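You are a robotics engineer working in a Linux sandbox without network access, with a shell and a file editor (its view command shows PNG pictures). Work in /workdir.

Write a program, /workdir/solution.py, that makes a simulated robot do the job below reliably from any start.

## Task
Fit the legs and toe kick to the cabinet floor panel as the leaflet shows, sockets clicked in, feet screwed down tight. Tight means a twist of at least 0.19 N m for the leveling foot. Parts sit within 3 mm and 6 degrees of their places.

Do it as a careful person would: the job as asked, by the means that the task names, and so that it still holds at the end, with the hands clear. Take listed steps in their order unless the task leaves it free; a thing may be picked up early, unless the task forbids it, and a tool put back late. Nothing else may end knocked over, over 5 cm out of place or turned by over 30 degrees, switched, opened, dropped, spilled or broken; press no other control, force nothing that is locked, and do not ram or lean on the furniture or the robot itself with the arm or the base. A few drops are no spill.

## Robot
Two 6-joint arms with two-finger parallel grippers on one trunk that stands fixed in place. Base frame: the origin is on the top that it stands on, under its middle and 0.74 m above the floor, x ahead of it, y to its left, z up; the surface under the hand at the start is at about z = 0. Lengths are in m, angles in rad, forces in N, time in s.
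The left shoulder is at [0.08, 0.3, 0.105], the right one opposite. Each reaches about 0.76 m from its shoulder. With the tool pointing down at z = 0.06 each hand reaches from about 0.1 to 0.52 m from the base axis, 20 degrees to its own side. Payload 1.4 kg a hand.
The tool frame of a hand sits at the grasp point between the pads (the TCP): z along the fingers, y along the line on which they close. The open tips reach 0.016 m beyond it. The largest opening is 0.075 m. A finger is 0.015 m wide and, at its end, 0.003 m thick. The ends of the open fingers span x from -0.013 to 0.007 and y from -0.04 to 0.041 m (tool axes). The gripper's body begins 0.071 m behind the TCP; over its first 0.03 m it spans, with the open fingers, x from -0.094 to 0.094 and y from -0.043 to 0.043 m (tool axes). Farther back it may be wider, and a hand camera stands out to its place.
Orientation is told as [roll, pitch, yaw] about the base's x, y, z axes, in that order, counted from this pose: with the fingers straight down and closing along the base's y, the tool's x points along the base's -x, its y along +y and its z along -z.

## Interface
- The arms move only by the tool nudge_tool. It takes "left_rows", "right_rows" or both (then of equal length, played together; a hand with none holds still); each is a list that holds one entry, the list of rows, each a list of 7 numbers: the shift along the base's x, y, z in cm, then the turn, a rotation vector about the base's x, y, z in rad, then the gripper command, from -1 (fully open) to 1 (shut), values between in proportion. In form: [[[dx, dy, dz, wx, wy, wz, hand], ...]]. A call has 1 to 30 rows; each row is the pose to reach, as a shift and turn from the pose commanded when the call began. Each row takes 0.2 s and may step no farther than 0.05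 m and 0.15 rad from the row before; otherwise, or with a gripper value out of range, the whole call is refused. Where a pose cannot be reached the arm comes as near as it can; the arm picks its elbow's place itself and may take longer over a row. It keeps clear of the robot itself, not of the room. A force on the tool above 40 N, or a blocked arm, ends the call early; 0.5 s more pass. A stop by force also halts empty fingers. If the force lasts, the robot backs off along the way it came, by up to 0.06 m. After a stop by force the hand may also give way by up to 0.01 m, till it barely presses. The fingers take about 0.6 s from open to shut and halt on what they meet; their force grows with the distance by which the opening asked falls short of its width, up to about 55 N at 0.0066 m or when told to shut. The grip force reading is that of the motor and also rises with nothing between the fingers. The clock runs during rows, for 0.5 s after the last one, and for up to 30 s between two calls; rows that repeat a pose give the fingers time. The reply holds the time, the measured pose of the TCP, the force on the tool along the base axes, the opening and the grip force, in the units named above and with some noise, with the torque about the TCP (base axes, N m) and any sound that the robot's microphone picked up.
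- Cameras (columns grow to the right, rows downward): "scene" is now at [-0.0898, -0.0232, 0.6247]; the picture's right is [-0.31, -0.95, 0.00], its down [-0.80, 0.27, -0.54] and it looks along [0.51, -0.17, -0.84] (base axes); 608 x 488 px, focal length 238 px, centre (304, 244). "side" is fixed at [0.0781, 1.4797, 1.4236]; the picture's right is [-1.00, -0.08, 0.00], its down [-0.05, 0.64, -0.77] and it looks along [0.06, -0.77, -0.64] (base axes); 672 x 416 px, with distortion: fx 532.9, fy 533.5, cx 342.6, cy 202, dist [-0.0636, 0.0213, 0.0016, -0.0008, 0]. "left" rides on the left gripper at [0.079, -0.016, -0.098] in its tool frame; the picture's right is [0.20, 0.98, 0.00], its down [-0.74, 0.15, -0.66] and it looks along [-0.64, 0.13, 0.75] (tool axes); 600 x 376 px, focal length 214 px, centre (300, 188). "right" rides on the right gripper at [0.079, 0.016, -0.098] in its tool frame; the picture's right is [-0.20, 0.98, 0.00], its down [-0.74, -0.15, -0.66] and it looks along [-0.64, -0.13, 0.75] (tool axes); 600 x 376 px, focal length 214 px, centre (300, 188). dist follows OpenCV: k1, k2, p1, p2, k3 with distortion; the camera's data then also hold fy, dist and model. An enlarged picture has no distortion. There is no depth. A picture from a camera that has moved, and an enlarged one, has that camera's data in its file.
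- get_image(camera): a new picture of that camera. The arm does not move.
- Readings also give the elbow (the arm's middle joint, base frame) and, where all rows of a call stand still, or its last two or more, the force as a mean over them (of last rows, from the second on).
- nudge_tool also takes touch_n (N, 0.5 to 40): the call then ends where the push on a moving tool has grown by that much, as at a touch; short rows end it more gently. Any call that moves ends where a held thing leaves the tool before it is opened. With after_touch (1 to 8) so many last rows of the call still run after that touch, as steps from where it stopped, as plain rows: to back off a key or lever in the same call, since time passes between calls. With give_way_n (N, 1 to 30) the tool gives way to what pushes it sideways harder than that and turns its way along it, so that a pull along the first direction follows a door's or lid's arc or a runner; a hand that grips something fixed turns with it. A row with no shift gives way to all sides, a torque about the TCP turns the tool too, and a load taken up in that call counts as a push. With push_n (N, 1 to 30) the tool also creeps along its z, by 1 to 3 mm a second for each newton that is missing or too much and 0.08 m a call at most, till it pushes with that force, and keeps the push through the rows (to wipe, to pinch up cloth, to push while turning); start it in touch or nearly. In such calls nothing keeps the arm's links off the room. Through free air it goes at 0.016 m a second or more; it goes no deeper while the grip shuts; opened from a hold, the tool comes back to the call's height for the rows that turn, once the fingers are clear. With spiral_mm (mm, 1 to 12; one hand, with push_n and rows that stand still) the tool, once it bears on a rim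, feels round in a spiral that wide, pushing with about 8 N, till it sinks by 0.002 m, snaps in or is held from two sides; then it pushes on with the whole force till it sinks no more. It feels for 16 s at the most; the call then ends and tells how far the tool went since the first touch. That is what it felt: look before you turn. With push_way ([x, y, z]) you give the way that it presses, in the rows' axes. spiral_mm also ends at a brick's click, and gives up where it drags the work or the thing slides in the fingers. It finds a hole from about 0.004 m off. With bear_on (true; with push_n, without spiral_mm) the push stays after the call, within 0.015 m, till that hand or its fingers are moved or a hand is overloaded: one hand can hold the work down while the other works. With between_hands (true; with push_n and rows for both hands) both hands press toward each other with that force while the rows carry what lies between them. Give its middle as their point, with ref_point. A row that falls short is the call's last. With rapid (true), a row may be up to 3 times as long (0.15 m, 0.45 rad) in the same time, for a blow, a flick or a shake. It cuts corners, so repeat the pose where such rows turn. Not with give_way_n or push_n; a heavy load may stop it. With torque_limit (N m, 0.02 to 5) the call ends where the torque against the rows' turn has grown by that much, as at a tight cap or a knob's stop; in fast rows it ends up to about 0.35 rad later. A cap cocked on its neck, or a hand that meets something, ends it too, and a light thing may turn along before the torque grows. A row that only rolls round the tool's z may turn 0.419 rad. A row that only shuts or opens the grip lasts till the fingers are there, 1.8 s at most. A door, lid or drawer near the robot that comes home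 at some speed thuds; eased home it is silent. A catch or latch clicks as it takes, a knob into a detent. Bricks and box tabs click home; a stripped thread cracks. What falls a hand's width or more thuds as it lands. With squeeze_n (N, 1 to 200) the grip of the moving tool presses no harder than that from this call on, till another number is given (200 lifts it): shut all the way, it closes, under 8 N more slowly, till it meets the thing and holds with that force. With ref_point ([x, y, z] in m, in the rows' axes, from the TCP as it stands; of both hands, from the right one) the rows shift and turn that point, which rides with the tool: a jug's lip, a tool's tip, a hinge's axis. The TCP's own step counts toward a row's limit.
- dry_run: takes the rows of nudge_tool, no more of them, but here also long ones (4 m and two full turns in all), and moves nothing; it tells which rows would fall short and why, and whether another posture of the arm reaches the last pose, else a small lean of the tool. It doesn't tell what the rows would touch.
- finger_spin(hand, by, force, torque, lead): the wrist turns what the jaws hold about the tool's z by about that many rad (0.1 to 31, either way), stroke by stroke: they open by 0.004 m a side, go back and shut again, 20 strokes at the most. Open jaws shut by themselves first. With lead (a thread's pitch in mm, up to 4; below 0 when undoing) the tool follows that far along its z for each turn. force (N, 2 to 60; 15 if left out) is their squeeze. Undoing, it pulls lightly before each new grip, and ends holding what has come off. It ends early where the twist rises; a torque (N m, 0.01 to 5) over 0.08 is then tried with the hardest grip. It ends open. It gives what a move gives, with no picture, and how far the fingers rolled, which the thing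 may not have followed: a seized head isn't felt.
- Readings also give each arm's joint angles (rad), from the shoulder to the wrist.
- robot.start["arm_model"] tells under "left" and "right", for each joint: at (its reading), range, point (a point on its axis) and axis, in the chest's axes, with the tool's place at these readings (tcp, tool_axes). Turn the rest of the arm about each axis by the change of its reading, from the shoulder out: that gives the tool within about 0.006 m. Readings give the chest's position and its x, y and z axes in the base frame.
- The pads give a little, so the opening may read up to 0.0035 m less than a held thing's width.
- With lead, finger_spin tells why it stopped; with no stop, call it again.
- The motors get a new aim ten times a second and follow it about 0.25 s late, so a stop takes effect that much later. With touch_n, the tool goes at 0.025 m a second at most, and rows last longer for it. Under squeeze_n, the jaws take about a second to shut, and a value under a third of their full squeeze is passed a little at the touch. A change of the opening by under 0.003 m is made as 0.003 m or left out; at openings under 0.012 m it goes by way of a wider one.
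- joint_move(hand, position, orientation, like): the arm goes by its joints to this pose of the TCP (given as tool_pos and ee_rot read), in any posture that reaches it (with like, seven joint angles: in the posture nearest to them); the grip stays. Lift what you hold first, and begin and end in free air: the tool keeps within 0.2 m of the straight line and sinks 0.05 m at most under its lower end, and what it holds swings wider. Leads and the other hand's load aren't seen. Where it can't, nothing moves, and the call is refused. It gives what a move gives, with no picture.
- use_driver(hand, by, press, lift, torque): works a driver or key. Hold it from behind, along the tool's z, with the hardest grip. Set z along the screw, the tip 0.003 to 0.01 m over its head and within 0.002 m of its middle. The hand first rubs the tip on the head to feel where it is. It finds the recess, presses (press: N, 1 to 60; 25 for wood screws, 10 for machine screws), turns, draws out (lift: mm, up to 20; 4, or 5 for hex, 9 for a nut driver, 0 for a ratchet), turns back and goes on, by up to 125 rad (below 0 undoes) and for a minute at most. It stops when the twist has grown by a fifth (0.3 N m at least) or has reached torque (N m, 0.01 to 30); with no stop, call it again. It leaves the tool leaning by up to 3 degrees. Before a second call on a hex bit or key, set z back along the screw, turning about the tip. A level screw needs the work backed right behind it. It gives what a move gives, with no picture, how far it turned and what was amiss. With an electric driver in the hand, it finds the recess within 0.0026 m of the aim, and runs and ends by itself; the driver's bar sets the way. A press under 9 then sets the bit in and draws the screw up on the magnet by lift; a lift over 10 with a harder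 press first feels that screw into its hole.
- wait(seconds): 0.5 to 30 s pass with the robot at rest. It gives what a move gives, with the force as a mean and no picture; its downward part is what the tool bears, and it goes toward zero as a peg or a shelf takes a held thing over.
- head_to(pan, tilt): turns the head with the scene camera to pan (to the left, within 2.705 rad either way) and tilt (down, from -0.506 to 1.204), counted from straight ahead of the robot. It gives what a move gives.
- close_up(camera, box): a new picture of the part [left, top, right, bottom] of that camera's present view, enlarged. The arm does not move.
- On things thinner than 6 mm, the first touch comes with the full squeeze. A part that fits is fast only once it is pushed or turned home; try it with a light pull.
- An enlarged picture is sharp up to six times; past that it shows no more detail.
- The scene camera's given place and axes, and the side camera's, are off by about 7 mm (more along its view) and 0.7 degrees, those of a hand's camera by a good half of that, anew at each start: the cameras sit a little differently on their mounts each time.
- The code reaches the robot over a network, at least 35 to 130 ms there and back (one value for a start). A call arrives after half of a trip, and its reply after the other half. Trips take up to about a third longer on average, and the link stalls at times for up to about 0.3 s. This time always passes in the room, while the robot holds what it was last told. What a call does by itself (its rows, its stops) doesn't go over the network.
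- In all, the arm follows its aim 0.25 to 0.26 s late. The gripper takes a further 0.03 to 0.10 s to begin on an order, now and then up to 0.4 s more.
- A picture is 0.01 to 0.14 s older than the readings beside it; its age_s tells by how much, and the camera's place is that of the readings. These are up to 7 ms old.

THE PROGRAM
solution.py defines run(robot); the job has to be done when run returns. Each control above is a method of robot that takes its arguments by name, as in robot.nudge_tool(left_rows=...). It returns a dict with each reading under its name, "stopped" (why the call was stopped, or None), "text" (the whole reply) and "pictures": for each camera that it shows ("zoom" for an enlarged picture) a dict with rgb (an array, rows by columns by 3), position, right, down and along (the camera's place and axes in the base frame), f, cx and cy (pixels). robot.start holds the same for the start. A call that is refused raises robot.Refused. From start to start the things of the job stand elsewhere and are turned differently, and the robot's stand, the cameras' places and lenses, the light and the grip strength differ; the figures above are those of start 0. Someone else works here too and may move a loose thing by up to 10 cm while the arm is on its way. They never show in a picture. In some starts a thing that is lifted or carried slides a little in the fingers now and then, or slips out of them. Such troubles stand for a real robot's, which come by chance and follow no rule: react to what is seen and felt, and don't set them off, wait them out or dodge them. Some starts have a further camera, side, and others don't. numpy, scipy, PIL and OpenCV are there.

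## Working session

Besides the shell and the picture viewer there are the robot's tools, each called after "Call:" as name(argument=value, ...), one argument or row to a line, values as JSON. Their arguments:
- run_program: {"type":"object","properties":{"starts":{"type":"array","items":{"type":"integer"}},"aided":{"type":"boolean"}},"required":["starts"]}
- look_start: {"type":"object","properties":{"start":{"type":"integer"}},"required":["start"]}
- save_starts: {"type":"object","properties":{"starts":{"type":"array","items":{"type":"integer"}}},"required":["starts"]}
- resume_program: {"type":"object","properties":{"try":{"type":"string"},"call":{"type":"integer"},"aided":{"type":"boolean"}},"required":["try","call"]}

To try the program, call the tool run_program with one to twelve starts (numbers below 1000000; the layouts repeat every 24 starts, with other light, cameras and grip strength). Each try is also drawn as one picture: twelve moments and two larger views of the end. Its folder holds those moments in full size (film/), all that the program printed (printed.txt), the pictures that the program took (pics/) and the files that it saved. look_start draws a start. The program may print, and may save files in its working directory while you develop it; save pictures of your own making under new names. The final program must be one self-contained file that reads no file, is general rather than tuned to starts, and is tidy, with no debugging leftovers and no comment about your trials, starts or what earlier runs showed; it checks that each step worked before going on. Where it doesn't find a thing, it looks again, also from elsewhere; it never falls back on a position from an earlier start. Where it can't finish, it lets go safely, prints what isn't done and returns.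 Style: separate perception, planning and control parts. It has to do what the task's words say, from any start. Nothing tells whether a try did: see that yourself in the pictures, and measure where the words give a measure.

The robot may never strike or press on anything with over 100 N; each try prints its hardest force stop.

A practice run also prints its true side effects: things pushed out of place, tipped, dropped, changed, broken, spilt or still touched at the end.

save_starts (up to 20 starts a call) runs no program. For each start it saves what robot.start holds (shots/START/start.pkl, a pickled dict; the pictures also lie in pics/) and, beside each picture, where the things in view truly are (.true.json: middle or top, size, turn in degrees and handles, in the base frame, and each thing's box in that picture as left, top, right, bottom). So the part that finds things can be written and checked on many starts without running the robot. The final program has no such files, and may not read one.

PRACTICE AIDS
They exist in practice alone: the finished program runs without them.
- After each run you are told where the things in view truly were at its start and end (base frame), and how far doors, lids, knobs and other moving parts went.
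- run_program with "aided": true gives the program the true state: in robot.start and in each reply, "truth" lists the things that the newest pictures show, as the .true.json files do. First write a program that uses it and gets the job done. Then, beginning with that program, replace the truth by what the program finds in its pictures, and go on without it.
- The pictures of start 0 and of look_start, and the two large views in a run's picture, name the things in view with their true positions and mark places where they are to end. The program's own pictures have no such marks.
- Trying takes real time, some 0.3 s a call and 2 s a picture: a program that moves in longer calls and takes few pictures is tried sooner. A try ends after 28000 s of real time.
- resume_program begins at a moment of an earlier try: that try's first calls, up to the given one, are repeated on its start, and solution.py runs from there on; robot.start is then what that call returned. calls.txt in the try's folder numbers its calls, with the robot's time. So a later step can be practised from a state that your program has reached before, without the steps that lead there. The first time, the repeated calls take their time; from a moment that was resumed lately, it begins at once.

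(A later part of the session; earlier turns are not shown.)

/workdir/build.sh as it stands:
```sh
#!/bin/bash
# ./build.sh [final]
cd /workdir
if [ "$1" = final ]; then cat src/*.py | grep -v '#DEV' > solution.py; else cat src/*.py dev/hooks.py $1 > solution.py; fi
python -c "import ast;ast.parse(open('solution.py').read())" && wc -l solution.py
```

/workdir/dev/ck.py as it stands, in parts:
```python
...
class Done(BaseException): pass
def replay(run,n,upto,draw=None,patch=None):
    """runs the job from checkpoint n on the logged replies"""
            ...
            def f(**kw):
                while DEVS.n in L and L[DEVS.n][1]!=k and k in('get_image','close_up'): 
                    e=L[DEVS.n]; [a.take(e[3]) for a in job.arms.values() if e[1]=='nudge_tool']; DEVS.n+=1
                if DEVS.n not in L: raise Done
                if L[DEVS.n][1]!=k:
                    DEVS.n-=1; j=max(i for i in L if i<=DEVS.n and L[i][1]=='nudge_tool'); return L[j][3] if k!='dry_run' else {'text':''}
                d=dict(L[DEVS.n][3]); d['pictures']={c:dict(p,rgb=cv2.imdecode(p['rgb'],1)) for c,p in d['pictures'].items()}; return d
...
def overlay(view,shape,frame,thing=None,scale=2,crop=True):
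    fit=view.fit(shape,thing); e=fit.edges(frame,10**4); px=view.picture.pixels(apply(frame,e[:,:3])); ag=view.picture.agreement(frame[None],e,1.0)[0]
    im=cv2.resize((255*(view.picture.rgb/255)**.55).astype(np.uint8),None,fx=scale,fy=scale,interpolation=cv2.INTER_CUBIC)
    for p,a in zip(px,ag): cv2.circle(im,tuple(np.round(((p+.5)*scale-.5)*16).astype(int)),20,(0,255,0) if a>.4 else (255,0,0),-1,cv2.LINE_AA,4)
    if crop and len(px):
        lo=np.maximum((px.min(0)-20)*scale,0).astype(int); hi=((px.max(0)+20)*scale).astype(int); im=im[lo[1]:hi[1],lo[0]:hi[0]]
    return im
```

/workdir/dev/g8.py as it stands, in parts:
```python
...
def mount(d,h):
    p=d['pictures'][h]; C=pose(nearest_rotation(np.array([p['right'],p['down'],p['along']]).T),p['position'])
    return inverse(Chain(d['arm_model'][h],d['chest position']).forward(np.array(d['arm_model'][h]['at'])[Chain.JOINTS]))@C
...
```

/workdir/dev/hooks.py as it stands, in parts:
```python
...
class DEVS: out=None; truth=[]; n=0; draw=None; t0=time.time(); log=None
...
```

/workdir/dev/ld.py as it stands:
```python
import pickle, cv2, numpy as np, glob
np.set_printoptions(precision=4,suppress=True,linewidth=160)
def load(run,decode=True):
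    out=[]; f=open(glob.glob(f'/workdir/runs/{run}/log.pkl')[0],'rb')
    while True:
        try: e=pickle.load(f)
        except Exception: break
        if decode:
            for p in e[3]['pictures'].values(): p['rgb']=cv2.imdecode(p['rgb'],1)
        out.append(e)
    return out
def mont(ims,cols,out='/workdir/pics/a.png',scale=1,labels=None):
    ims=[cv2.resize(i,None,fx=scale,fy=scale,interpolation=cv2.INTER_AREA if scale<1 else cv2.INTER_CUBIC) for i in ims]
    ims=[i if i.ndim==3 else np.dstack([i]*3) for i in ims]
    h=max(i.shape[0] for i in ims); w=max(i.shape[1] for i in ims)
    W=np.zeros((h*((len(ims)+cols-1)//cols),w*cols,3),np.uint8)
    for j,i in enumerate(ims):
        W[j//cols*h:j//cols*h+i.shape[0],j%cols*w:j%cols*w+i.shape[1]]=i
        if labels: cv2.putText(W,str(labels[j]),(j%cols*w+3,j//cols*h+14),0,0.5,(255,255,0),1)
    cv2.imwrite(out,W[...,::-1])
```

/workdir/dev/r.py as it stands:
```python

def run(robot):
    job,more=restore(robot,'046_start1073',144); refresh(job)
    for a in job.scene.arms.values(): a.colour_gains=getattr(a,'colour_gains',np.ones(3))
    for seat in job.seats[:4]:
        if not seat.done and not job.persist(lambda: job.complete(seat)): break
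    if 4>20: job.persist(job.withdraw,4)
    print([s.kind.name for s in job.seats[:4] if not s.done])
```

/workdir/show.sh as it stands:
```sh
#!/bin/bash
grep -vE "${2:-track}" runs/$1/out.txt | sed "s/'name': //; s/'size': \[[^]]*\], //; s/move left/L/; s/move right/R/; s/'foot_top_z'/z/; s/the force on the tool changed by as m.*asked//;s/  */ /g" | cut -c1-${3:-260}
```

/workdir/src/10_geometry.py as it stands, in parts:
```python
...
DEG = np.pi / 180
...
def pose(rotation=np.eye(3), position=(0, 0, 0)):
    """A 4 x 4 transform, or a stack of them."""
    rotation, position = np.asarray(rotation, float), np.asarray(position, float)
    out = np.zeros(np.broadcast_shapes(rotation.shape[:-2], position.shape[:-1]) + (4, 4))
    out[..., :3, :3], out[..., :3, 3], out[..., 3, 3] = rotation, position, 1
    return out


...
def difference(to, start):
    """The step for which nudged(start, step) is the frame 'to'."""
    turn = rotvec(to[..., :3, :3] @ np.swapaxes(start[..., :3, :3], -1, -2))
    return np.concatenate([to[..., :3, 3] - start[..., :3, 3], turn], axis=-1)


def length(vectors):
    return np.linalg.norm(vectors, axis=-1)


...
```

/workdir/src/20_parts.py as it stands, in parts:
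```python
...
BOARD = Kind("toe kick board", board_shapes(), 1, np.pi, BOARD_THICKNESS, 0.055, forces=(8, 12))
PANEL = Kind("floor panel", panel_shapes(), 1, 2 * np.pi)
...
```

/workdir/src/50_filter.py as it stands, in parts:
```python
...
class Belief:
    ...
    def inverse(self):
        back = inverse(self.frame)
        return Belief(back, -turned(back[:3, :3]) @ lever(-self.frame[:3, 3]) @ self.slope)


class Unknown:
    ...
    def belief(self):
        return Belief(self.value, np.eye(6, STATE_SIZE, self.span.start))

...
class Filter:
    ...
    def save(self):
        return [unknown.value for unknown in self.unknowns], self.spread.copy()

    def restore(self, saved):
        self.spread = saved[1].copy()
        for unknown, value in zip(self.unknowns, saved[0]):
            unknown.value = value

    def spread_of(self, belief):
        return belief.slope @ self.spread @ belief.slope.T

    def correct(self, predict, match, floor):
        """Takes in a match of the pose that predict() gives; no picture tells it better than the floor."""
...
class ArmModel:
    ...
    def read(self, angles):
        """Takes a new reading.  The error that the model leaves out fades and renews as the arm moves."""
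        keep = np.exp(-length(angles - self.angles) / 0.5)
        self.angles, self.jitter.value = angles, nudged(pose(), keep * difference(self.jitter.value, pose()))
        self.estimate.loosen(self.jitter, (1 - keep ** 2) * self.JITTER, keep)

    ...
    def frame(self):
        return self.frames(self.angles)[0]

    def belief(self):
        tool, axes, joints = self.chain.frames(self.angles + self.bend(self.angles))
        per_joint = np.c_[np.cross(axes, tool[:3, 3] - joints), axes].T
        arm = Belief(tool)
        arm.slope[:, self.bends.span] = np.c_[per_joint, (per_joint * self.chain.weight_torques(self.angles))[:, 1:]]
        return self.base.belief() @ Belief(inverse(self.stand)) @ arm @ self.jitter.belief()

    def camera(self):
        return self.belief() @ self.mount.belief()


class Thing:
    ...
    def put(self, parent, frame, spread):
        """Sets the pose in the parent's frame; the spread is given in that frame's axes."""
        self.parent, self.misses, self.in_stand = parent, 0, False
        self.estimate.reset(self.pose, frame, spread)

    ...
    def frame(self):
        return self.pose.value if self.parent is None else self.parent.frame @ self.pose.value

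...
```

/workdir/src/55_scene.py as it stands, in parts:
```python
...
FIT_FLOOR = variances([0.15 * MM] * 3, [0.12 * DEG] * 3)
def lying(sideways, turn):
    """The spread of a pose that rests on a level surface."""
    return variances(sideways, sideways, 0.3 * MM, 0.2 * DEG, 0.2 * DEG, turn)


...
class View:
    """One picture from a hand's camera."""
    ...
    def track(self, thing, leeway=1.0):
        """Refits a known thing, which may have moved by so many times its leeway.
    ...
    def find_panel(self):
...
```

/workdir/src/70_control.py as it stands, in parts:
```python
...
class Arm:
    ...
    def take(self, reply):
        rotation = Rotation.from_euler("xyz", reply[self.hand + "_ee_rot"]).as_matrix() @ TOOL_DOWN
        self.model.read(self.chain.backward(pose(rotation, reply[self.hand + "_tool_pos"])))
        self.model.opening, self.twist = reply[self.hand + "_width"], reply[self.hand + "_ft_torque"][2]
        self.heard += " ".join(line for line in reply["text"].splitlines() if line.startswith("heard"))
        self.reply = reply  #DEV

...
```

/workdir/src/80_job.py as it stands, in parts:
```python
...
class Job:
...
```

```bash
cd /workdir/dev; cat ck.py; cat t9.py; cat v.py; cat mkr.sh; python v.py 050_start120 2 465 466 469 470 542 543
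```

```text
# offline access to a checkpoint:  from ck import *; job=ck('035_start9',268)
import sys,glob,json,pickle,os,builtins,__main__
from ld import *
exec(''.join(open(f).read() for f in sorted(glob.glob('/workdir/src/*.py'))+['/workdir/dev/hooks.py']))
def ck(run,n):
    cwd=os.getcwd(); os.chdir('/tmp')
    class R: Refused=KeyboardInterrupt
    job,more=restore(R(),run,n); os.chdir(cwd); DEVS.out=sys.stdout; return job
def why(space,tools,rise):
    flat=tools.reshape(-1,4,4); P=space.arm.postures(raised(flat,np.array([[0],[.5],[1]])*rise))
    sl=space.arm.chain.slack(P); g=space.clearances(P.reshape(-1,6)).reshape(3,len(flat),-1)
    return P,sl,g
class Done(BaseException): pass
def replay(run,n,upto,draw=None,patch=None):
    """runs the job from checkpoint n on the logged replies"""
    L={e[0]:e for e in load(run,False) if n<e[0]<=upto}
    class R:
        Refused=KeyboardInterrupt
        def __getattr__(s,k):
            def f(**kw):
                while DEVS.n in L and L[DEVS.n][1]!=k and k in('get_image','close_up'): 
                    e=L[DEVS.n]; [a.take(e[3]) for a in job.arms.values() if e[1]=='nudge_tool']; DEVS.n+=1
                if DEVS.n not in L: raise Done
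                if L[DEVS.n][1]!=k:
                    DEVS.n-=1; j=max(i for i in L if i<=DEVS.n and L[i][1]=='nudge_tool'); return L[j][3] if k!='dry_run' else {'text':''}
                d=dict(L[DEVS.n][3]); d['pictures']={c:dict(p,rgb=cv2.imdecode(p['rgb'],1)) for c,p in d['pictures'].items()}; return d
            return f
    os.chdir('/tmp'); job,more=restore(R(),run,n); DEVS.out=sys.stdout; DEVS.draw=draw
    try:
        for seat in job.seats:
            if not seat.done: job.complete(seat)
    except Done: pass
    return job
def overlay(view,shape,frame,thing=None,scale=2,crop=True):
    fit=view.fit(shape,thing); e=fit.edges(frame,10**4); px=view.picture.pixels(apply(frame,e[:,:3])); ag=view.picture.agreement(frame[None],e,1.0)[0]
    im=cv2.resize((255*(view.picture.rgb/255)**.55).astype(np.uint8),None,fx=scale,fy=scale,interpolation=cv2.INTER_CUBIC)
    for p,a in zip(px,ag): cv2.circle(im,tuple(np.round(((p+.5)*scale-.5)*16).astype(int)),20,(0,255,0) if a>.4 else (255,0,0),-1,cv2.LINE_AA,4)
    if crop and len(px):
        lo=np.maximum((px.min(0)-20)*scale,0).astype(int); hi=((px.max(0)+20)*scale).astype(int); im=im[lo[1]:hi[1],lo[0]:hi[0]]
    return im
import glob,re,numpy as np
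from ld import *
for f in sorted(glob.glob('/workdir/runs/03[79]_*/out.txt')):
    run=f.split('/')[-2]; L=load(run,False); out=[]; lined=0
    for l in open(f):
        if 'lined up' in l: lined+=1
        if 'FITTED toe' in l:
            n=int(l[1:].split()[0]); T={}
            for e in L[:n+1]:
                for t in e[3].get('truth') or []: T[t['name']]=t
            b=T['toe kick board']; p=[v for k,v in T.items() if 'floor' in k][0]
            out.append('%d L%d est %s true %s yaw %s tilt %s'%(n,lined,np.round(np.array(re.search(r'\[([^\[]*)\]$',l.strip())[1].split(),float)*[1,1,1,.0573,.0573,.0573],1),np.round(1e3*(np.array(b['centre'])-p['centre']-[.1,0,.053])).astype(int),b['yaw'],b.get('tilt'))); lined=0
    print(run[4:],' || '.join(out))
import sys; from ld import *
L=load(sys.argv[1]); ns=[int(a) for a in sys.argv[3:]]
P=[(e[0],list(e[3]['pictures'].values())[0]['rgb']) for e in L if e[1] in('get_image','close_up') and (not ns or e[0] in ns)]
c=int(sys.argv[2]); mont([p[1] for p in P],c,scale=min(1,2.7/c),labels=[p[0] for p in P])
#!/bin/bash
# mkr.sh RUN CALL NSEATS
cat > /workdir/dev/r.py <<F

def run(robot):
    job,more=restore(robot,'$1',$2); refresh(job)
    for a in job.scene.arms.values(): a.colour_gains=getattr(a,'colour_gains',np.ones(3))
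    for seat in job.seats[:${3:-99}]:
        if not seat.done and not job.persist(lambda: job.complete(seat)): break
    if ${3:-99}>20: job.persist(job.withdraw,4)
    print([s.kind.name for s in job.seats[:${3:-99}] if not s.done])
F
cd /workdir; ./build.sh dev/r.py
```

View /workdir/pics/a.png

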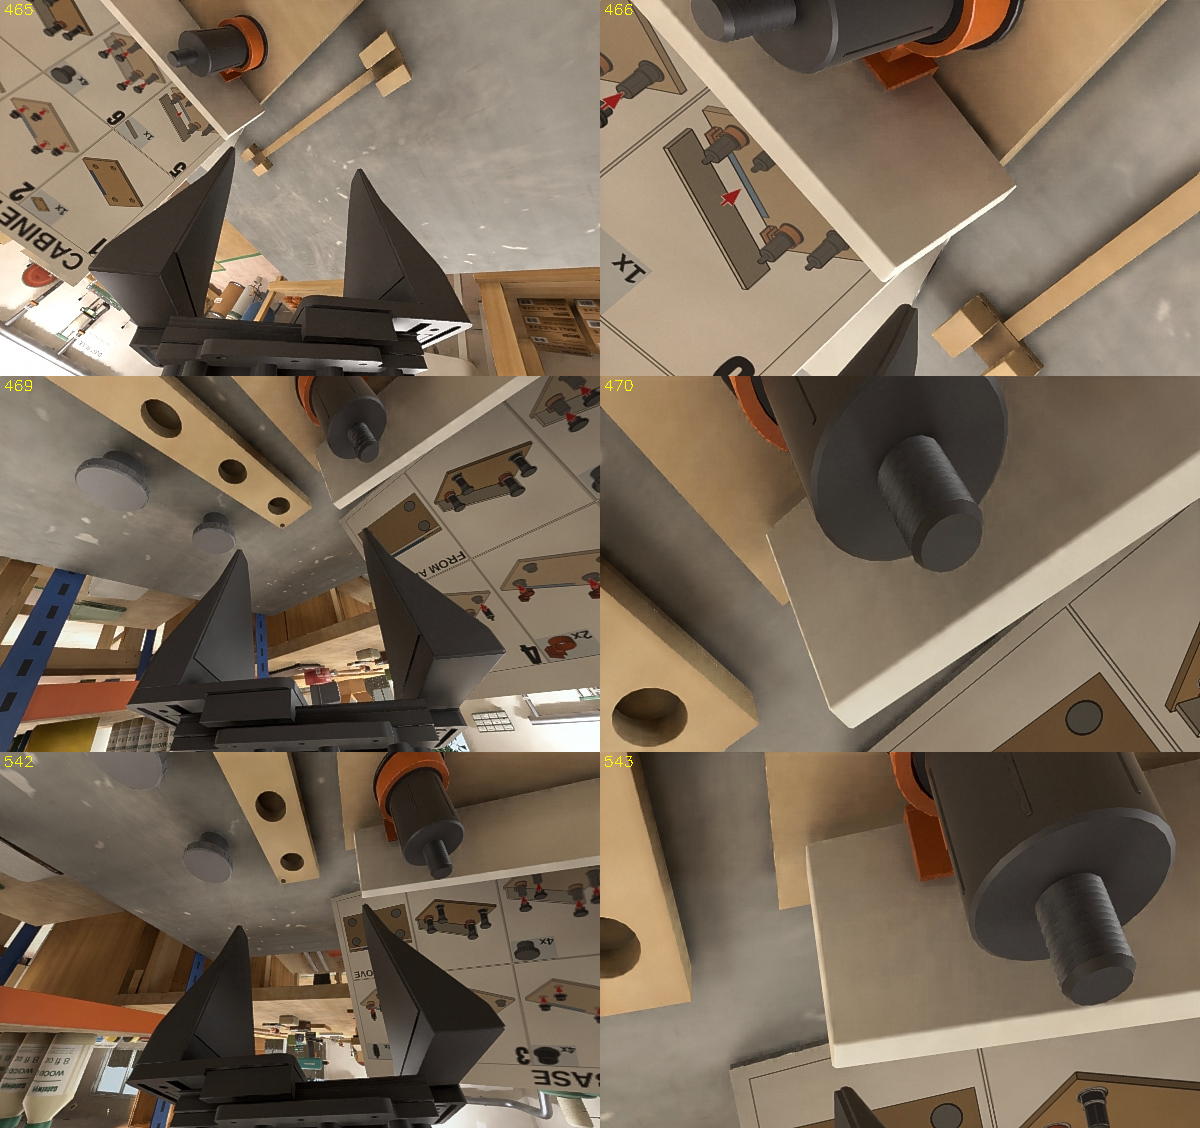

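```bash
cd /workdir; ./show.sh 050_start120 'turned|true|try ' 130 | sed -n '/^\[534 /,/FITTED toe/p' | cut -c1-120; ./show.sh 050_start120 'turned|true|try |move' 130 | grep -E 'MOVED floor|floor panel.*False|calibrated|mount'; ./show.sh 050_start120 'turned|true|try ' 130 | sed -n '/^\[404 /,/^\[415 /p' | cut -c1-100
```

```text
[534 1037s] R t 884.4 tool [ 401.6 -160.2 93.2] lead [ -4 -16 1 -11 -12 -3] F [1.2, 0.2, -1.0] T [-0.15, 0.03, 0.04] w 0
[535 1038s] R t 885.7 tool [ 400.9 -159.5 132.3] lead [ -6 -14 154 -184 -14 -2] F [-4.7, -0.5, -3.4] T [0.03, -0.11, 0.0
[536 1040s] R t 888.6 tool [ 190.8 -455.1 200.4] lead [ 893 694 -354 -17 -405 1583] F [3.4, -1.5, 4.6] T [0.03, -0.07, -
[537 1041s] L t 891.6 tool [315.1 131.7 166.3] lead [-1349 -474 270 -51 20 -1155] F [-0.6, 1.7, -0.8] T [0.06, -0.09, -0
[538 1042s] track toe kick board q 0.87 n 93 s 10.6 d 0.36 [ 400 -154 22] True 
[539 1043s] track toe kick board q 0.79 n 86 s 1.6 d 0.36 [ 402 -154 23] True 
[540 1045s] L t 895.1 tool [189.2 452.5 199.9] lead [1353 479 -276 56 -15 1163] F [3.3, 1.2, 3.7] T [-0.08, 0.03, 0.13] 
[541 1046s] R t 897.1 tool [ 351.4 -393.5 169.3] lead [-531 -345 145 247 21 299] F [-6.7, 0.4, -5.8] T [0.09, 0.01, 0.05
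[542 1047s] track leg post q 0.08 n 145 s 7.9 d 0.24 [ 362 -296 23] False 
[542 1047s] track leveling foot q 0.61 n 91 s 0.9 d 0.31 [ 399 -521 0] True 
[542 1047s] MOVED toe kick board 0.58 [ 2.12 -7.81 -2.23 -6.93 8.8 -7.43]
[542 1047s] track toe kick board q 0.85 n 156 s 5.1 d 0.33 [ 404 -162 21] True 
[543 1048s] track leg post q 0.10 n 82 s 15.0 d 0.25 [ 362 -296 23] False 
[543 1048s] track toe kick board q 0.74 n 94 s 4.2 d 0.33 [ 405 -162 20] True 
[543 1048s] FITTED toe kick board [ 2.63 -0.2 -5.37 -10.04 76.8 -8.27]
[0 0s] mount left 0.863737761457336
[0 0s] mount right 0.8036651653813415
[14 34s] MOVED floor panel 0.22 [ 11.32 -15.89 4.94 -4.88 -10.79 -43.07]
[17 40s] MOVED floor panel 0.48 [-11.41 14.23 -0.62 -2.05 7.83 38.07]
[20 46s] MOVED floor panel 0.35 [ 11.39 -13.55 -1.11 -10.89 -4.06 -38.19]
[20 46s] calibrated [True, True, True, True, True, True]
[27 74s] MOVED floor panel 0.24 [-11.06 13.3 -3.08 3.33 2.73 37.06]
[30 93s] MOVED floor panel 0.57 [ 6.69 -9.96 -0.51 -2.77 -2.42 -32.86]
[54 166s] MOVED floor panel 0.43 [-9.27 11.72 0.9 0.83 2.75 39.15]
[87 232s] MOVED floor panel 0.45 [ 5.84 -10.48 -0.55 -0.11 1.41 -32.78]
[120 306s] MOVED floor panel 0.64 [-6.7 10.86 -1.1 3.73 0.8 20.67]
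[169 396s] MOVED floor panel 0.45 [ 6.77 -9.02 2.95 1.56 -7.17 -14.85]
[208 475s] MOVED floor panel 0.59 [-4.92 9.35 -0.02 -0.13 -0.65 15.59]
[249 551s] MOVED floor panel 0.8 [ 5.64 -7.78 1.73 -0.07 -4.57 -15.97]
[406 797s] MOVED floor panel 0.73 [-5.95 5.87 -0.99 4. 0.58 12.76]
[891 1901s] MOVED floor panel 0.73 [ 1.45 -5.17 -0.42 -3.03 0.08 0.14]
[404 793s] R t 666.2 tool [ 192. -452.1 198.2] lead [759 -85 200 -47 116 397] F [1.3, 1.7, -0.1] T [
[405 796s] L t 671.4 tool [306.8 169.8 176.1] lead [-1556 -215 39 35 -26 1444] F [-1.3, 1.2, -0.8] T
[406 797s] MOVED floor panel 0.73 [-5.95 5.87 -0.99 4. 0.58 12.76]
[406 797s] track floor panel q 0.73 n 66 s 5.3 d 0.50 [ 299 -169 -1] True 
[406 797s] MOVED toe kick board 0.46 [-8.3 6.86 -0.65 3.02 4.42 13.58]
[406 797s] track toe kick board q 0.84 n 247 s 6.6 d 0.31 [360 85 3] True 
[406 797s] track leg post q 0.61 n 135 s 7.7 d 0.39 [220 -35 22] True 
[406 797s] track leg socket q 0.70 n 79 s 11.2 d 0.39 [221 -32 8] True 
[407 798s] track toe kick board q 0.67 n 98 s 4.7 d 0.31 [361 85 3] True 
[408 799s] L t 674.2 tool [174.7 112.7 173.7] lead [ -443 326 -235 186 -9 -1277] F [3.0, -1.2, 3.7] 
[409 800s] track floor panel q 0.74 n 178 s 4.8 d 0.47 [ 300 -167 2] True 
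[409 800s] track leg post q 0.61 n 145 s 1.2 d 0.33 [222 -33 22] True 
[409 800s] track leg socket q 0.67 n 72 s 1.8 d 0.34 [222 -33 8] True 
[409 800s] track toe kick board q 0.74 n 260 s 2.2 d 0.35 [360 85 4] True 
[409 800s] track kick board clip q 0.53 n 108 s 1.6 d 0.39 [351 -29 22] True 
[409 800s] track leg post q 0.35 n 141 s 2.7 d 0.56 [ 228 -303 23] False 
[409 800s] track kick board clip q 0.37 n 115 s 2.9 d 0.60 [ 358 -299 23] True 
[409 800s] track leg post q 0.28 n 148 s 2.6 d 0.60 [ 359 -299 22] False 
[410 801s] track toe kick board q 0.83 n 117 s 9.4 d 0.35 [360 84 3] True 
[411 803s] L t 678.6 tool [189.7 453.3 198.8] lead [1976 -100 186 -230 14 -189] F [0.2, -1.5, -0.2] 
[412 805s] R t 682.9 tool [366.9 73.5 128.2] lead [-1665 -976 815 248 -264 -726] F [0.6, -0.8, 0.9] 
[413 806s] R t 683.8 tool [356.5 84.1 110.1] lead [-52 -83 87 -78 -72 -27] F [-5.7, -11.0, -4.0] T [
[414 807s] track floor panel q 0.73 n 117 s 23.5 d 0.31 [ 302 -163 0] True 
[414 807s] MOVED toe kick board 0.1 [ 0.54 -9.13 -0.84 1.4 -0.18 -8.34]
[414 807s] track toe kick board q 0.75 n 195 s 6.8 d 0.19 [362 77 3] True 
[414 807s] track kick board clip q 0.09 n 95 s 2.6 d 0.21 [354 -28 23] False 
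[414 807s] track leg post q 0.24 n 145 s 28.0 d 0.21 [351 -27 25] False 
[415 808s] track toe kick board q 0.73 n 195 s 1.4 d 0.19 [363 77 3] True 
```

```bash
cd /workdir/dev; cat > x.py <<'E'
from ck import *
from ld import mont
ims=[];lab=[]
def draw(tag,view,thing,m,extra):
    if tag=='track' and DEVS.n>=538 and thing.kind in(BOARD,PANEL) and DEVS.n in(542,543,539):
        ims.append(overlay(view,thing.shape,m.frame,thing,1,False)); lab.append('%d %s'%(DEVS.n,thing.kind.name))
import io,contextlib
with contextlib.redirect_stdout(io.StringIO()) as f: job=replay('050_start120',505,543,draw)
print('\n'.join(l[:110] for l in f.getvalue().split('\n') if 'FITTED' in l or 'MOVED' in l))
mont(ims,2,labels=lab)
E
python x.py
```

```text
[542 2s]    MOVED toe kick board 0.79 [ 1.61 -6.46 -1.82  1.48 11.36  2.19]
[543 2s] FITTED toe kick board [ 1.26  1.17 -4.15  1.6  78.43  5.36]
```

View /workdir/pics/a.png

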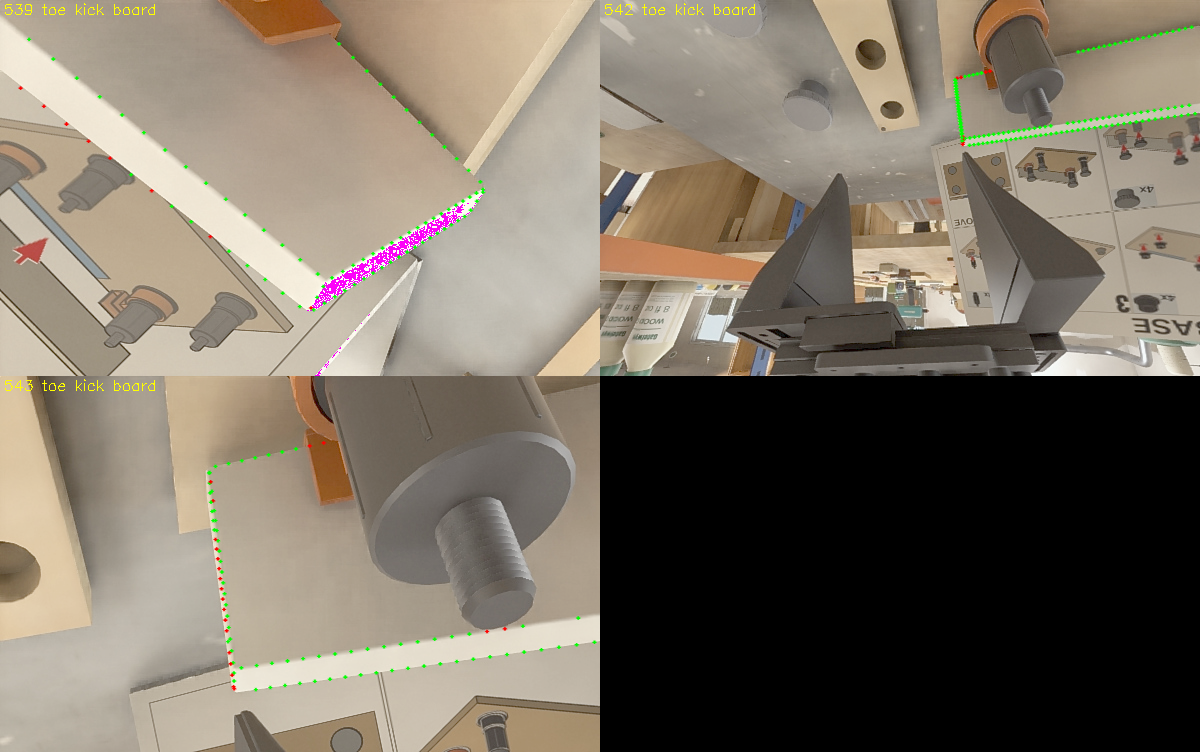

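```bash
cd /workdir; for d in runs/046_* runs/049_* runs/050_*; do echo -n "${d#runs/}:$(grep -c 'MOVED floor' $d/out.txt) "; done; echo; ./show.sh 050_start120 'turned|true' 125 | sed -n '1,/^\[31 /p' | grep -vE '(try|track|FOUND) (leg|lev|kick|toe|leaf)' | cut -c1-110; grep -h 'MOVED floor' runs/046_*/out.txt runs/049_*/out.txt runs/050_start1{1*,21,22,23}/out.txt | cut -c1-100
```

```text
046_start1011:0 046_start1040:2 046_start1043:0 046_start1050:0 046_start1055:0 046_start1073:1 046_start1081:0 046_start1083:0 046_start1091:1 046_start1099:0 046_start23:0 046_start75:0 049_start100:1 049_start101:0 049_start102:2 049_start103:0 049_start104:0 049_start105:0 049_start106:0 049_start107:1 049_start108:0 049_start109:0 049_start110:1 049_start111:1 050_start112:3 050_start113:0 050_start114:1 050_start115:0 050_start116:0 050_start117:0 050_start118:0 050_start119:0 050_start120:13 050_start121:1 050_start122:3 050_start123:0 
[0 0s] mount left 0.863737761457336
[0 0s] mount right 0.8036651653813415
[0 0s] checkpoint 0 []
[1 2s] R t 2.3 tool [ 187.8 -457.7 197.5] lead [ -141 387 2 -40 6 -1001] F [-0.8, -0.8, -3.4] T [-0.15, 0.01, 
[2 4s] L t 4.5 tool [255. 85.3 185.2] lead [ -669 445 -258 -23 16 -1149] F [5.8, -3.2, 4.1] T [0.1, 0.07, -0.0
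[3 5s] try floor panel q 0.48 n 260 s 6.8 d 0.48 [ 509 -205 32] None 
[3 5s] try floor panel q 0.92 n 199 s 9.2 d 0.37 [ 296 -189 22] None 
[3 5s] FOUND floor panel q 0.92 n 199 s 9.2 d 0.37 [ 298 -169 1] True 
[3 5s] missing ['toe kick board', 'leaflet', 'leg socket', 'leg socket', 'leg socket', 'leg socket', 'kick boa
[4 9s] L t 9.3 tool [177.7 -2.1 194.8] lead [-625 -193 287 -21 -37 1793] F [-2.2, 7.0, -6.0] T [-0.07, -0.06, 
[5 11s] track floor panel q 0.84 n 260 s 4.5 d 0.40 [ 297 -180 6] True 
[6 16s] L t 14.3 tool [189. 451. 200.3] lead [2172 549 -490 97 8 -582] F [0.6, 0.5, -0.8] T [-0.04, -0.06, -0.
[7 19s] R t 16.8 tool [ 183.1 -184.5 170.4] lead [-1416 301 -308 140 115 -384] F [2.1, -2.9, -0.7] T [0.02, -0
[8 20s] track floor panel q 0.84 n 260 s 10.3 d 0.32 [ 268 -172 -23] True 
[9 22s] R t 19.6 tool [ 189.7 -450.7 198.3] lead [1364 -348 328 -232 -103 298] F [-0.2, 4.3, -5.7] T [-0.13, -
[10 26s] L t 25.0 tool [274.8 70.7 207. ] lead [-1897 -192 95 177 -64 1290] F [1.2, 0.0, 0.9] T [0.1, 0.11, 0.
[11 27s] track floor panel q 0.88 n 260 s 1.3 d 0.43 [ 305 -165 0] True 
[12 31s] L t 30.4 tool [192.4 456.9 202.2] lead [ 1882 200 -94 -180 58 -1285] F [3.3, 1.3, 2.3] T [0.06, -0.04
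[13 33s] R t 33.2 tool [ 265.2 -119.4 184.3] lead [-1375 -188 40 168 107 -624] F [-0.8, -0.9, -0.8] T [-0.09, 
[14 34s] MOVED floor panel 0.22 [ 11.32 -15.89 4.94 -4.88 -10.79 -43.07]
[14 34s] track floor panel q 0.84 n 260 s 30.3 d 0.30 [ 315 -180 5] True 
[15 37s] R t 36.3 tool [ 191.7 -452.8 200.7] lead [1386 239 -76 -189 -96 611] F [2.0, 0.7, -1.2] T [-0.03, -0.
[16 39s] L t 40.1 tool [199.5 24.3 175.2] lead [-1863 -179 -37 318 61 -1099] F [0.1, 4.8, -2.4] T [0.01, -0.01
[17 40s] MOVED floor panel 0.48 [-11.41 14.23 -0.62 -2.05 7.83 38.07]
[17 40s] track floor panel q 0.86 n 260 s 19.4 d 0.38 [ 307 -162 -1] True 
[18 43s] L t 44.2 tool [191. 456.3 198.4] lead [1878 166 55 -331 -55 1114] F [-0.6, -0.6, -4.6] T [-0.02, -0.1
[19 46s] R t 47.6 tool [ 291.2 -304.1 179.1] lead [-975 5 -133 188 -33 794] F [-0.1, -1.6, 1.6] T [0.08, 0.01,
[20 46s] MOVED floor panel 0.35 [ 11.39 -13.55 -1.11 -10.89 -4.06 -38.19]
[20 46s] track floor panel q 0.83 n 260 s 16.7 d 0.32 [ 320 -176 -1] True 
[20 46s] calibrated [True, True, True, True, True, True]
[20 46s] checkpoint 20 []
[21 48s] R t 50.3 tool [ 98.6 -64. 205.4] lead [ -964 9 90 -96 197 -1757] F [-1.0, -3.2, -5.0] T [0.0, -0.14, 
[22 49s] track floor panel q 0.86 n 260 s 12.1 d 0.43 [ 322 -181 4] True 
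[22 53s] missing ['toe kick board', 'leaflet', 'leg socket', 'leg socket', 'leg socket', 'kick board clip', 'k
[23 57s] R t 56.4 tool [168.6 -7. 183.3] lead [-126 -340 208 111 -148 1656] F [-0.7, -1.7, -1.5] T [-0.08, 0.1
[24 58s] track floor panel q 0.88 n 70 s 12.7 d 0.29 [ 315 -176 0] True 
[24 66s] missing ['leaflet', 'leg socket', 'leg socket', 'kick board clip', 'kick board clip', 'leg post', 'le
[25 72s] R t 64.2 tool [ 190.6 -457.1 200.6] lead [2044 352 -195 -208 -38 -710] F [0.9, 1.2, -2.3] T [-0.09, -
[26 73s] L t 66.6 tool [200.4 200.6 185.3] lead [-1286 112 -132 -38 72 -539] F [2.9, 0.8, 3.2] T [0.07, -0.14,
[27 74s] MOVED floor panel 0.24 [-11.06 13.3 -3.08 3.33 2.73 37.06]
[27 74s] track floor panel q 0.79 n 238 s 19.6 d 0.49 [ 304 -170 -3] True 
[27 75s] MOVED leg socket 0.13 [-20.26 6.8 -1.5 -7.8 1.95 3.7 ]
[27 86s] spin kick board clip 8 [0.69 0. ]
[27 87s] spin kick board clip 12 [0.53 0. ]
[27 87s] missing ['leaflet', 'leg post', 'leg post', 'leg post', 'leg post', 'leveling foot', 'leveling foot',
[28 91s] L t 72.3 tool [187.6 448.1 198.3] lead [1310 -148 133 60 -62 559] F [0.7, -2.4, -1.6] T [-0.16, 0.03,
[29 92s] R t 75.1 tool [ 379.4 -305.8 190.7] lead [-855 -510 411 39 22 537] F [-6.4, -1.8, -3.5] T [0.03, 0.09
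[30 93s] MOVED floor panel 0.57 [ 6.69 -9.96 -0.51 -2.77 -2.42 -32.86]
[30 93s] track floor panel q 0.88 n 260 s 9.3 d 0.30 [ 314 -181 0] True 
[30 96s] missing ['leaflet', 'leg post', 'leg post', 'leg post', 'leveling foot', 'leveling foot', 'leveling f
[31 98s] R t 80.0 tool [ 371.8 -232.5 188. ] lead [ 16 274 -391 274 92 -1717] F [-0.2, 0.7, -1.5] T [-0.02, -0
[325 743s]    MOVED floor panel 0.92 [-0.72 -1.03 -0.33 -1.75  0.58  0.09]
[417 900s]    MOVED floor panel 0.79 [ 0.83 -1.14 -0.17 -1.71  0.76 -7.11]
[99 278s]    MOVED floor panel 0.68 [ 2.4   0.9   0.68 -2.6  -0.66  1.93]
[844 2243s]    MOVED floor panel 0.82 [-1.85  0.9  -0.04 -0.22  0.53  4.72]
[176 427s]    MOVED floor panel 0.75 [-1.92  1.   -0.03  0.7   1.38 -3.39]
[32 60s]    MOVED floor panel 0.31 [-6.13 10.7  -0.61  4.09  3.17 27.33]
[34 64s]    MOVED floor panel 0.85 [  8.75 -10.45   0.8   -3.55  -5.07 -24.49]
[251 627s]    MOVED floor panel 0.84 [-1.74  0.44 -0.25 -0.1   1.2  -2.91]
[205 541s]    MOVED floor panel 0.67 [ 2.76  1.91  0.19 -0.65 -0.14  3.85]
[195 496s]    MOVED floor panel 0.86 [ 1.45 -0.18  0.05  0.08 -2.16  1.1 ]
[9 19s]    MOVED floor panel 0.83 [  9.85 -17.04   6.83 -21.36  -6.24 -25.56]
[15 33s]    MOVED floor panel 0.83 [-5.38  4.16 -1.2  -3.81  6.92  9.23]
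[23 51s]    MOVED floor panel 0.84 [-3.58  7.39 -1.15 14.36  7.32  4.4 ]
[202 482s]    MOVED floor panel 0.79 [ 2.62  1.75 -0.43  1.96  0.02  5.07]
[199 513s]    MOVED floor panel 0.77 [ 3.59  1.66  0.54 -0.57 -1.38  3.11]
[35 110s]    MOVED floor panel 0.53 [-2.85  4.28 -4.91  9.66  3.94 -4.67]
[165 370s]    MOVED floor panel 0.43 [ 2.91  0.22  0.21 -0.39 -0.16  4.68]
[629 1235s]    MOVED floor panel 0.55 [12.65 -2.26 -2.08 -0.38 13.35  5.59]
```

```bash
cd /workdir/dev; cat t8.py; cat ld.py
```

```text
from ck import *
import sys
# replays the survey pictures of a run through a fresh Job's observe()
def go(run,upto):
    L=[e for e in load(run,False) if e[0]<=upto]
    for e in L:
        for p in e[3]['pictures'].values(): p['rgb']=cv2.imdecode(p['rgb'],1)
    class R: start=L[0][3]; Refused=KeyboardInterrupt
    DEVS.out=open('/tmp/o.txt','w'); job=Job(R()); sc=job.scene; n=0
    print(run,[a.colour_gains for a in sc.arms.values()])
    for e in L[1:]:
        DEVS.n=e[0]; DEVS.truth=e[3].get('truth') or DEVS.truth
        if e[1]=='nudge_tool': [a.take(e[3]) for a in job.arms.values()]
        if e[1]=='get_image':
            h=e[2]['camera']; a=job.arms[h]; a.look=lambda: View(sc,h,e[3]['pictures'][h]); job.observe(a); n+=sc.panel.known
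            sc.calibrated=n>=7; print(e[0],h,len(sc.missing()),[t.kind.name for t in sc.missing()] if len(sc.missing())<6 else '',flush=True)
            if not sc.missing(): break
go(sys.argv[1],int(sys.argv[2]))
import pickle, cv2, numpy as np, glob
np.set_printoptions(precision=4,suppress=True,linewidth=160)
def load(run,decode=True):
    out=[]; f=open(glob.glob(f'/workdir/runs/{run}/log.pkl')[0],'rb')
    while True:
        try: e=pickle.load(f)
        except Exception: break
        if decode:
            for p in e[3]['pictures'].values(): p['rgb']=cv2.imdecode(p['rgb'],1)
        out.append(e)
    return out
def mont(ims,cols,out='/workdir/pics/a.png',scale=1,labels=None):
    ims=[cv2.resize(i,None,fx=scale,fy=scale,interpolation=cv2.INTER_AREA if scale<1 else cv2.INTER_CUBIC) for i in ims]
    ims=[i if i.ndim==3 else np.dstack([i]*3) for i in ims]
    h=max(i.shape[0] for i in ims); w=max(i.shape[1] for i in ims)
    W=np.zeros((h*((len(ims)+cols-1)//cols),w*cols,3),np.uint8)
    for j,i in enumerate(ims):
        W[j//cols*h:j//cols*h+i.shape[0],j%cols*w:j%cols*w+i.shape[1]]=i
        if labels: cv2.putText(W,str(labels[j]),(j%cols*w+3,j//cols*h+14),0,0.5,(255,255,0),1)
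    cv2.imwrite(out,W[...,::-1])
```

```bash
cd /workdir/dev; cat > t10.py <<'E'
# panel-only replay: collects matches with a wide prior, then batch solve
from ck import *
import sys
def setup(run,upto):
    L=[e for e in load(run,False) if e[0]<=upto]
    for e in L:
        for p in e[3]['pictures'].values(): p['rgb']=cv2.imdecode(p['rgb'],1)
    class R: start=L[0][3]; Refused=KeyboardInterrupt
    DEVS.out=open('/tmp/o.txt','w'); return L,Job(R())
if __name__=='__main__':
    L,job=setup(sys.argv[1],int(sys.argv[2])); sc=job.scene; est=sc.estimate; s0=est.save(); got=[]
    acc=View.accept
    def accept(self,thing,m): got.append((DEVS.n,self.arm,self.arm.angles,m)); acc(self,thing,m)
    View.accept=accept
    for e in L[1:]:
        DEVS.n=e[0]
        if e[1]=='nudge_tool': [a.take(e[3]) for a in job.arms.values()]
        if e[1]=='get_image':
            h=e[2]['camera']; v=View(sc,h,e[3]['pictures'][h])
            v.track(sc.panel) if sc.panel.known else v.find_panel()
    P=sc.panel.pose.value; est.restore(s0); sc.panel.put(None,P,lying(.02,6*DEG)); sd=np.sqrt(np.diag(est.spread))
    for n,arm,ang,m in got:
        arm.read(ang); pr=lambda: arm.camera().inverse()@sc.panel.belief()
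        b=pr(); S=est.spread_of(b)+np.linalg.inv(m.information+1e-6*np.eye(6))+2*FIT_FLOOR; d=difference(m.frame,b.frame)
        est.correct(pr,m,max(1,length(m.frame[:3,3])/.22)**2*FIT_FLOOR)
        print(n,arm.hand,'q %.2f chi %.1f'%(m.quality,d@np.linalg.solve(S,d)),np.round(1e3*d,1),np.round(1e3*np.sqrt(np.diag(S)),1))
    for a in sc.arms.values(): print(a.hand,'base',np.round(1e3*difference(a.base.value,a.stand),1),'bends',np.round(a.bends.value/sd[a.bends.span],1),'mount',np.round(1e3*difference(a.mount.value,a.read_mount),1))
E
python t10.py 050_start120 31; python t10.py 050_start112 24;  python t10.py 049_start102 36
```

```text
3 left q 0.92 chi 3.3 [ -3.   -6.  -34.7   2.7 -77.9 -10.7] [30.7 24.1 27.  51.4 86.  91.8]
5 left q 0.84 chi 4.6 [ -0.5  10.6   4.6 -16.2   4.1   1.7] [ 8.3  6.6  4.7 13.7 12.1 11.5]
8 right q 0.83 chi 10.2 [ -9.4 -29.4 -10.6 134.6 -45.8  26.8] [20.8 18.5 17.5 51.  54.1 48. ]
11 left q 0.88 chi 1.3 [ 1.3 -0.8  0.5  2.8  2.6  1.6] [2.2 2.1 1.4 7.5 6.7 6.7]
14 right q 0.85 chi 260.3 [-10.1  16.1   6.7 -24.7 -30.5  20.7] [1.6 2.2 2.2 7.3 7.1 7.1]
17 left q 0.86 chi 0.9 [-0.1 -0.5 -0.1  4.9  1.3 -1.7] [1.6 1.4 1.3 6.8 6.  5.6]
20 right q 0.83 chi 234.4 [-19.1  -7.7  13.5  15.8 -37.8 -25.2] [2.  2.5 2.  8.3 6.9 6.1]
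22 right q 0.85 chi 144.6 [  0.1  20.3  -3.3 -49.7   9.3  -0.9] [1.9 1.9 1.2 6.7 6.2 6.4]
24 right q 0.88 chi 83.2 [  8.8   6.    9.5 -42.6  -7.9   5.4] [ 15318.9 129393.9  70522.3 977059.   20073.7 147629. ]
27 left q 0.81 chi 1.4 [-0.5 -0.7  1.5  2.  -2.1  0.3] [1.8 2.  2.4 9.2 5.6 5.7]
30 right q 0.88 chi 44.1 [-4.6 -1.1  5.5 -0.7 -9.4  0.7] [1.  1.3 1.3 8.5 5.2 5.1]
left base [ -5.2   0.6  -4.2   4.6 -12.6  54.9] bends [-2.5 -0.3  0.5  1.7 -0.1  1.   0.9  0.1  0.3 -0.2  0.1] mount [-4.1  2.8  4.7 -0.1 -3.8 -0.1]
right base [  5.1  -3.5  13.    6.5 -11.4  66.5] bends [ 3.7  0.8  3.4 -3.8  1.1 -0.6  0.3  1.3 -1.4  0.9 -0.6] mount [-1.7 -2.7  4.2 -5.   2.9 -2.2]
3 right q 0.89 chi 7.0 [   2.3   29.5   42.3 -135.8   10.5  -15.6] [27.5 17.3 26.  52.1 97.9 78.1]
6 left q 0.78 chi 4.2 [-24.   39.8  20.5 -68.  -41.6 -54.8] [26.2 26.  17.9 52.  64.7 49.6]
9 right q 0.83 chi 67.4 [ -8.5  16.5   5.  -16.8 -23.3  -0. ] [ 3.4  4.2  2.4 16.  11.6  9. ]
12 left q 0.81 chi 0.8 [-0.8  0.2  0.5 -1.5 -4.6 -5.3] [1.8 1.9 2.2 7.  7.1 7.8]
15 right q 0.84 chi 28.5 [ 1.3 -4.6 -2.2 15.3 -1.5 -9. ] [1.6 1.2 1.2 6.3 6.1 5.8]
18 left q 0.87 chi 1.4 [ 0.3  0.4 -1.6 -3.3  3.2  0.3] [2.5 2.3 1.7 8.5 7.1 6.9]
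21 right q 0.85 chi 12.1 [ 7.   2.6 -0.2 -5.9  5.3 12.5] [2.5 2.  1.5 8.  7.4 7.1]
23 right q 0.83 chi 128.8 [  1.9 -10.7  -6.5  26.2   1.5  -0.5] [1.5 1.1 0.9 7.  5.7 5.1]
left base [ -5.   -0.4  -2.1   8.9 -14.2  -3.6] bends [ 0.2  0.2  0.5  1.4  1.  -0.  -0.1  0.2  0.1  0.1 -0. ] mount [ 1.5 -2.   1.7  0.3 -2.2 -1.6]
right base [  5.7   0.8  -5.7  -7.9 -24.6 -18.5] bends [-0.9  0.2  0.3  2.9 -1.  -0.4  2.   0.4  2.4 -3.3 -0.9] mount [-1.5 -0.4  3.5 -2.2  3.6 -2. ]
14 right q 0.85 chi 4.8 [ 24.  -24.3 -18.8  74.8  51.8  55.5] [27.7 21.6 19.8 49.6 87.3 91.1]
17 left q 0.81 chi 1.6 [-28.    2.7   3.2 -13.3 -48.5 -17.3] [25.8 24.1 17.9 51.1 60.7 55.2]
20 right q 0.84 chi 1.5 [ 0.9 -2.5  1.6  7.   0.4  3.6] [ 3.   3.8  3.5 11.3  8.7 11.2]
23 left q 0.77 chi 1.4 [ 0.8 -4.6 -0.1  5.6  4.4  2. ] [ 3.5  4.   2.4 10.3  7.9  9.3]
26 right q 0.84 chi 1.7 [ 1.2 -0.7  0.6  4.   2.1  6.9] [2.7 2.4 1.9 9.8 7.6 6.8]
29 left q 0.80 chi 1.8 [-1.3 -1.6 -2.4  6.5 -3.2 -2.5] [2.9 2.  2.2 8.1 8.6 6.6]
32 right q 0.83 chi 197.4 [10.3 -6.5 -2.2 13.2 23.7 -6.1] [1.  1.  0.9 5.4 5.3 5.3]
34 right q 0.85 chi 17.6 [-3.9 -2.8 -5.7  4.9 -5.8 -5.5] [ 2.1  2.   2.9 11.9 11.1  7.8]
left base [ -1.    1.4  -1.1   4.3 -14.1  12.5] bends [-0.6  0.2 -0.3 -0.6  0.6  0.5  0.4 -0.1  0.   0.4 -0. ] mount [-3.9  1.4  4.5 -1.5 -5.   0.2]
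right base [  1.   -2.   -2.4  -5.7 -11.4  15.7] bends [ 0.6  0.2 -0.8 -1.8 -0.5  0.1  0.2 -0.8 -1.8  2.2 -0.4] mount [ 0.3 -0.3 -5.   5.3 -2.9  2.7]
```

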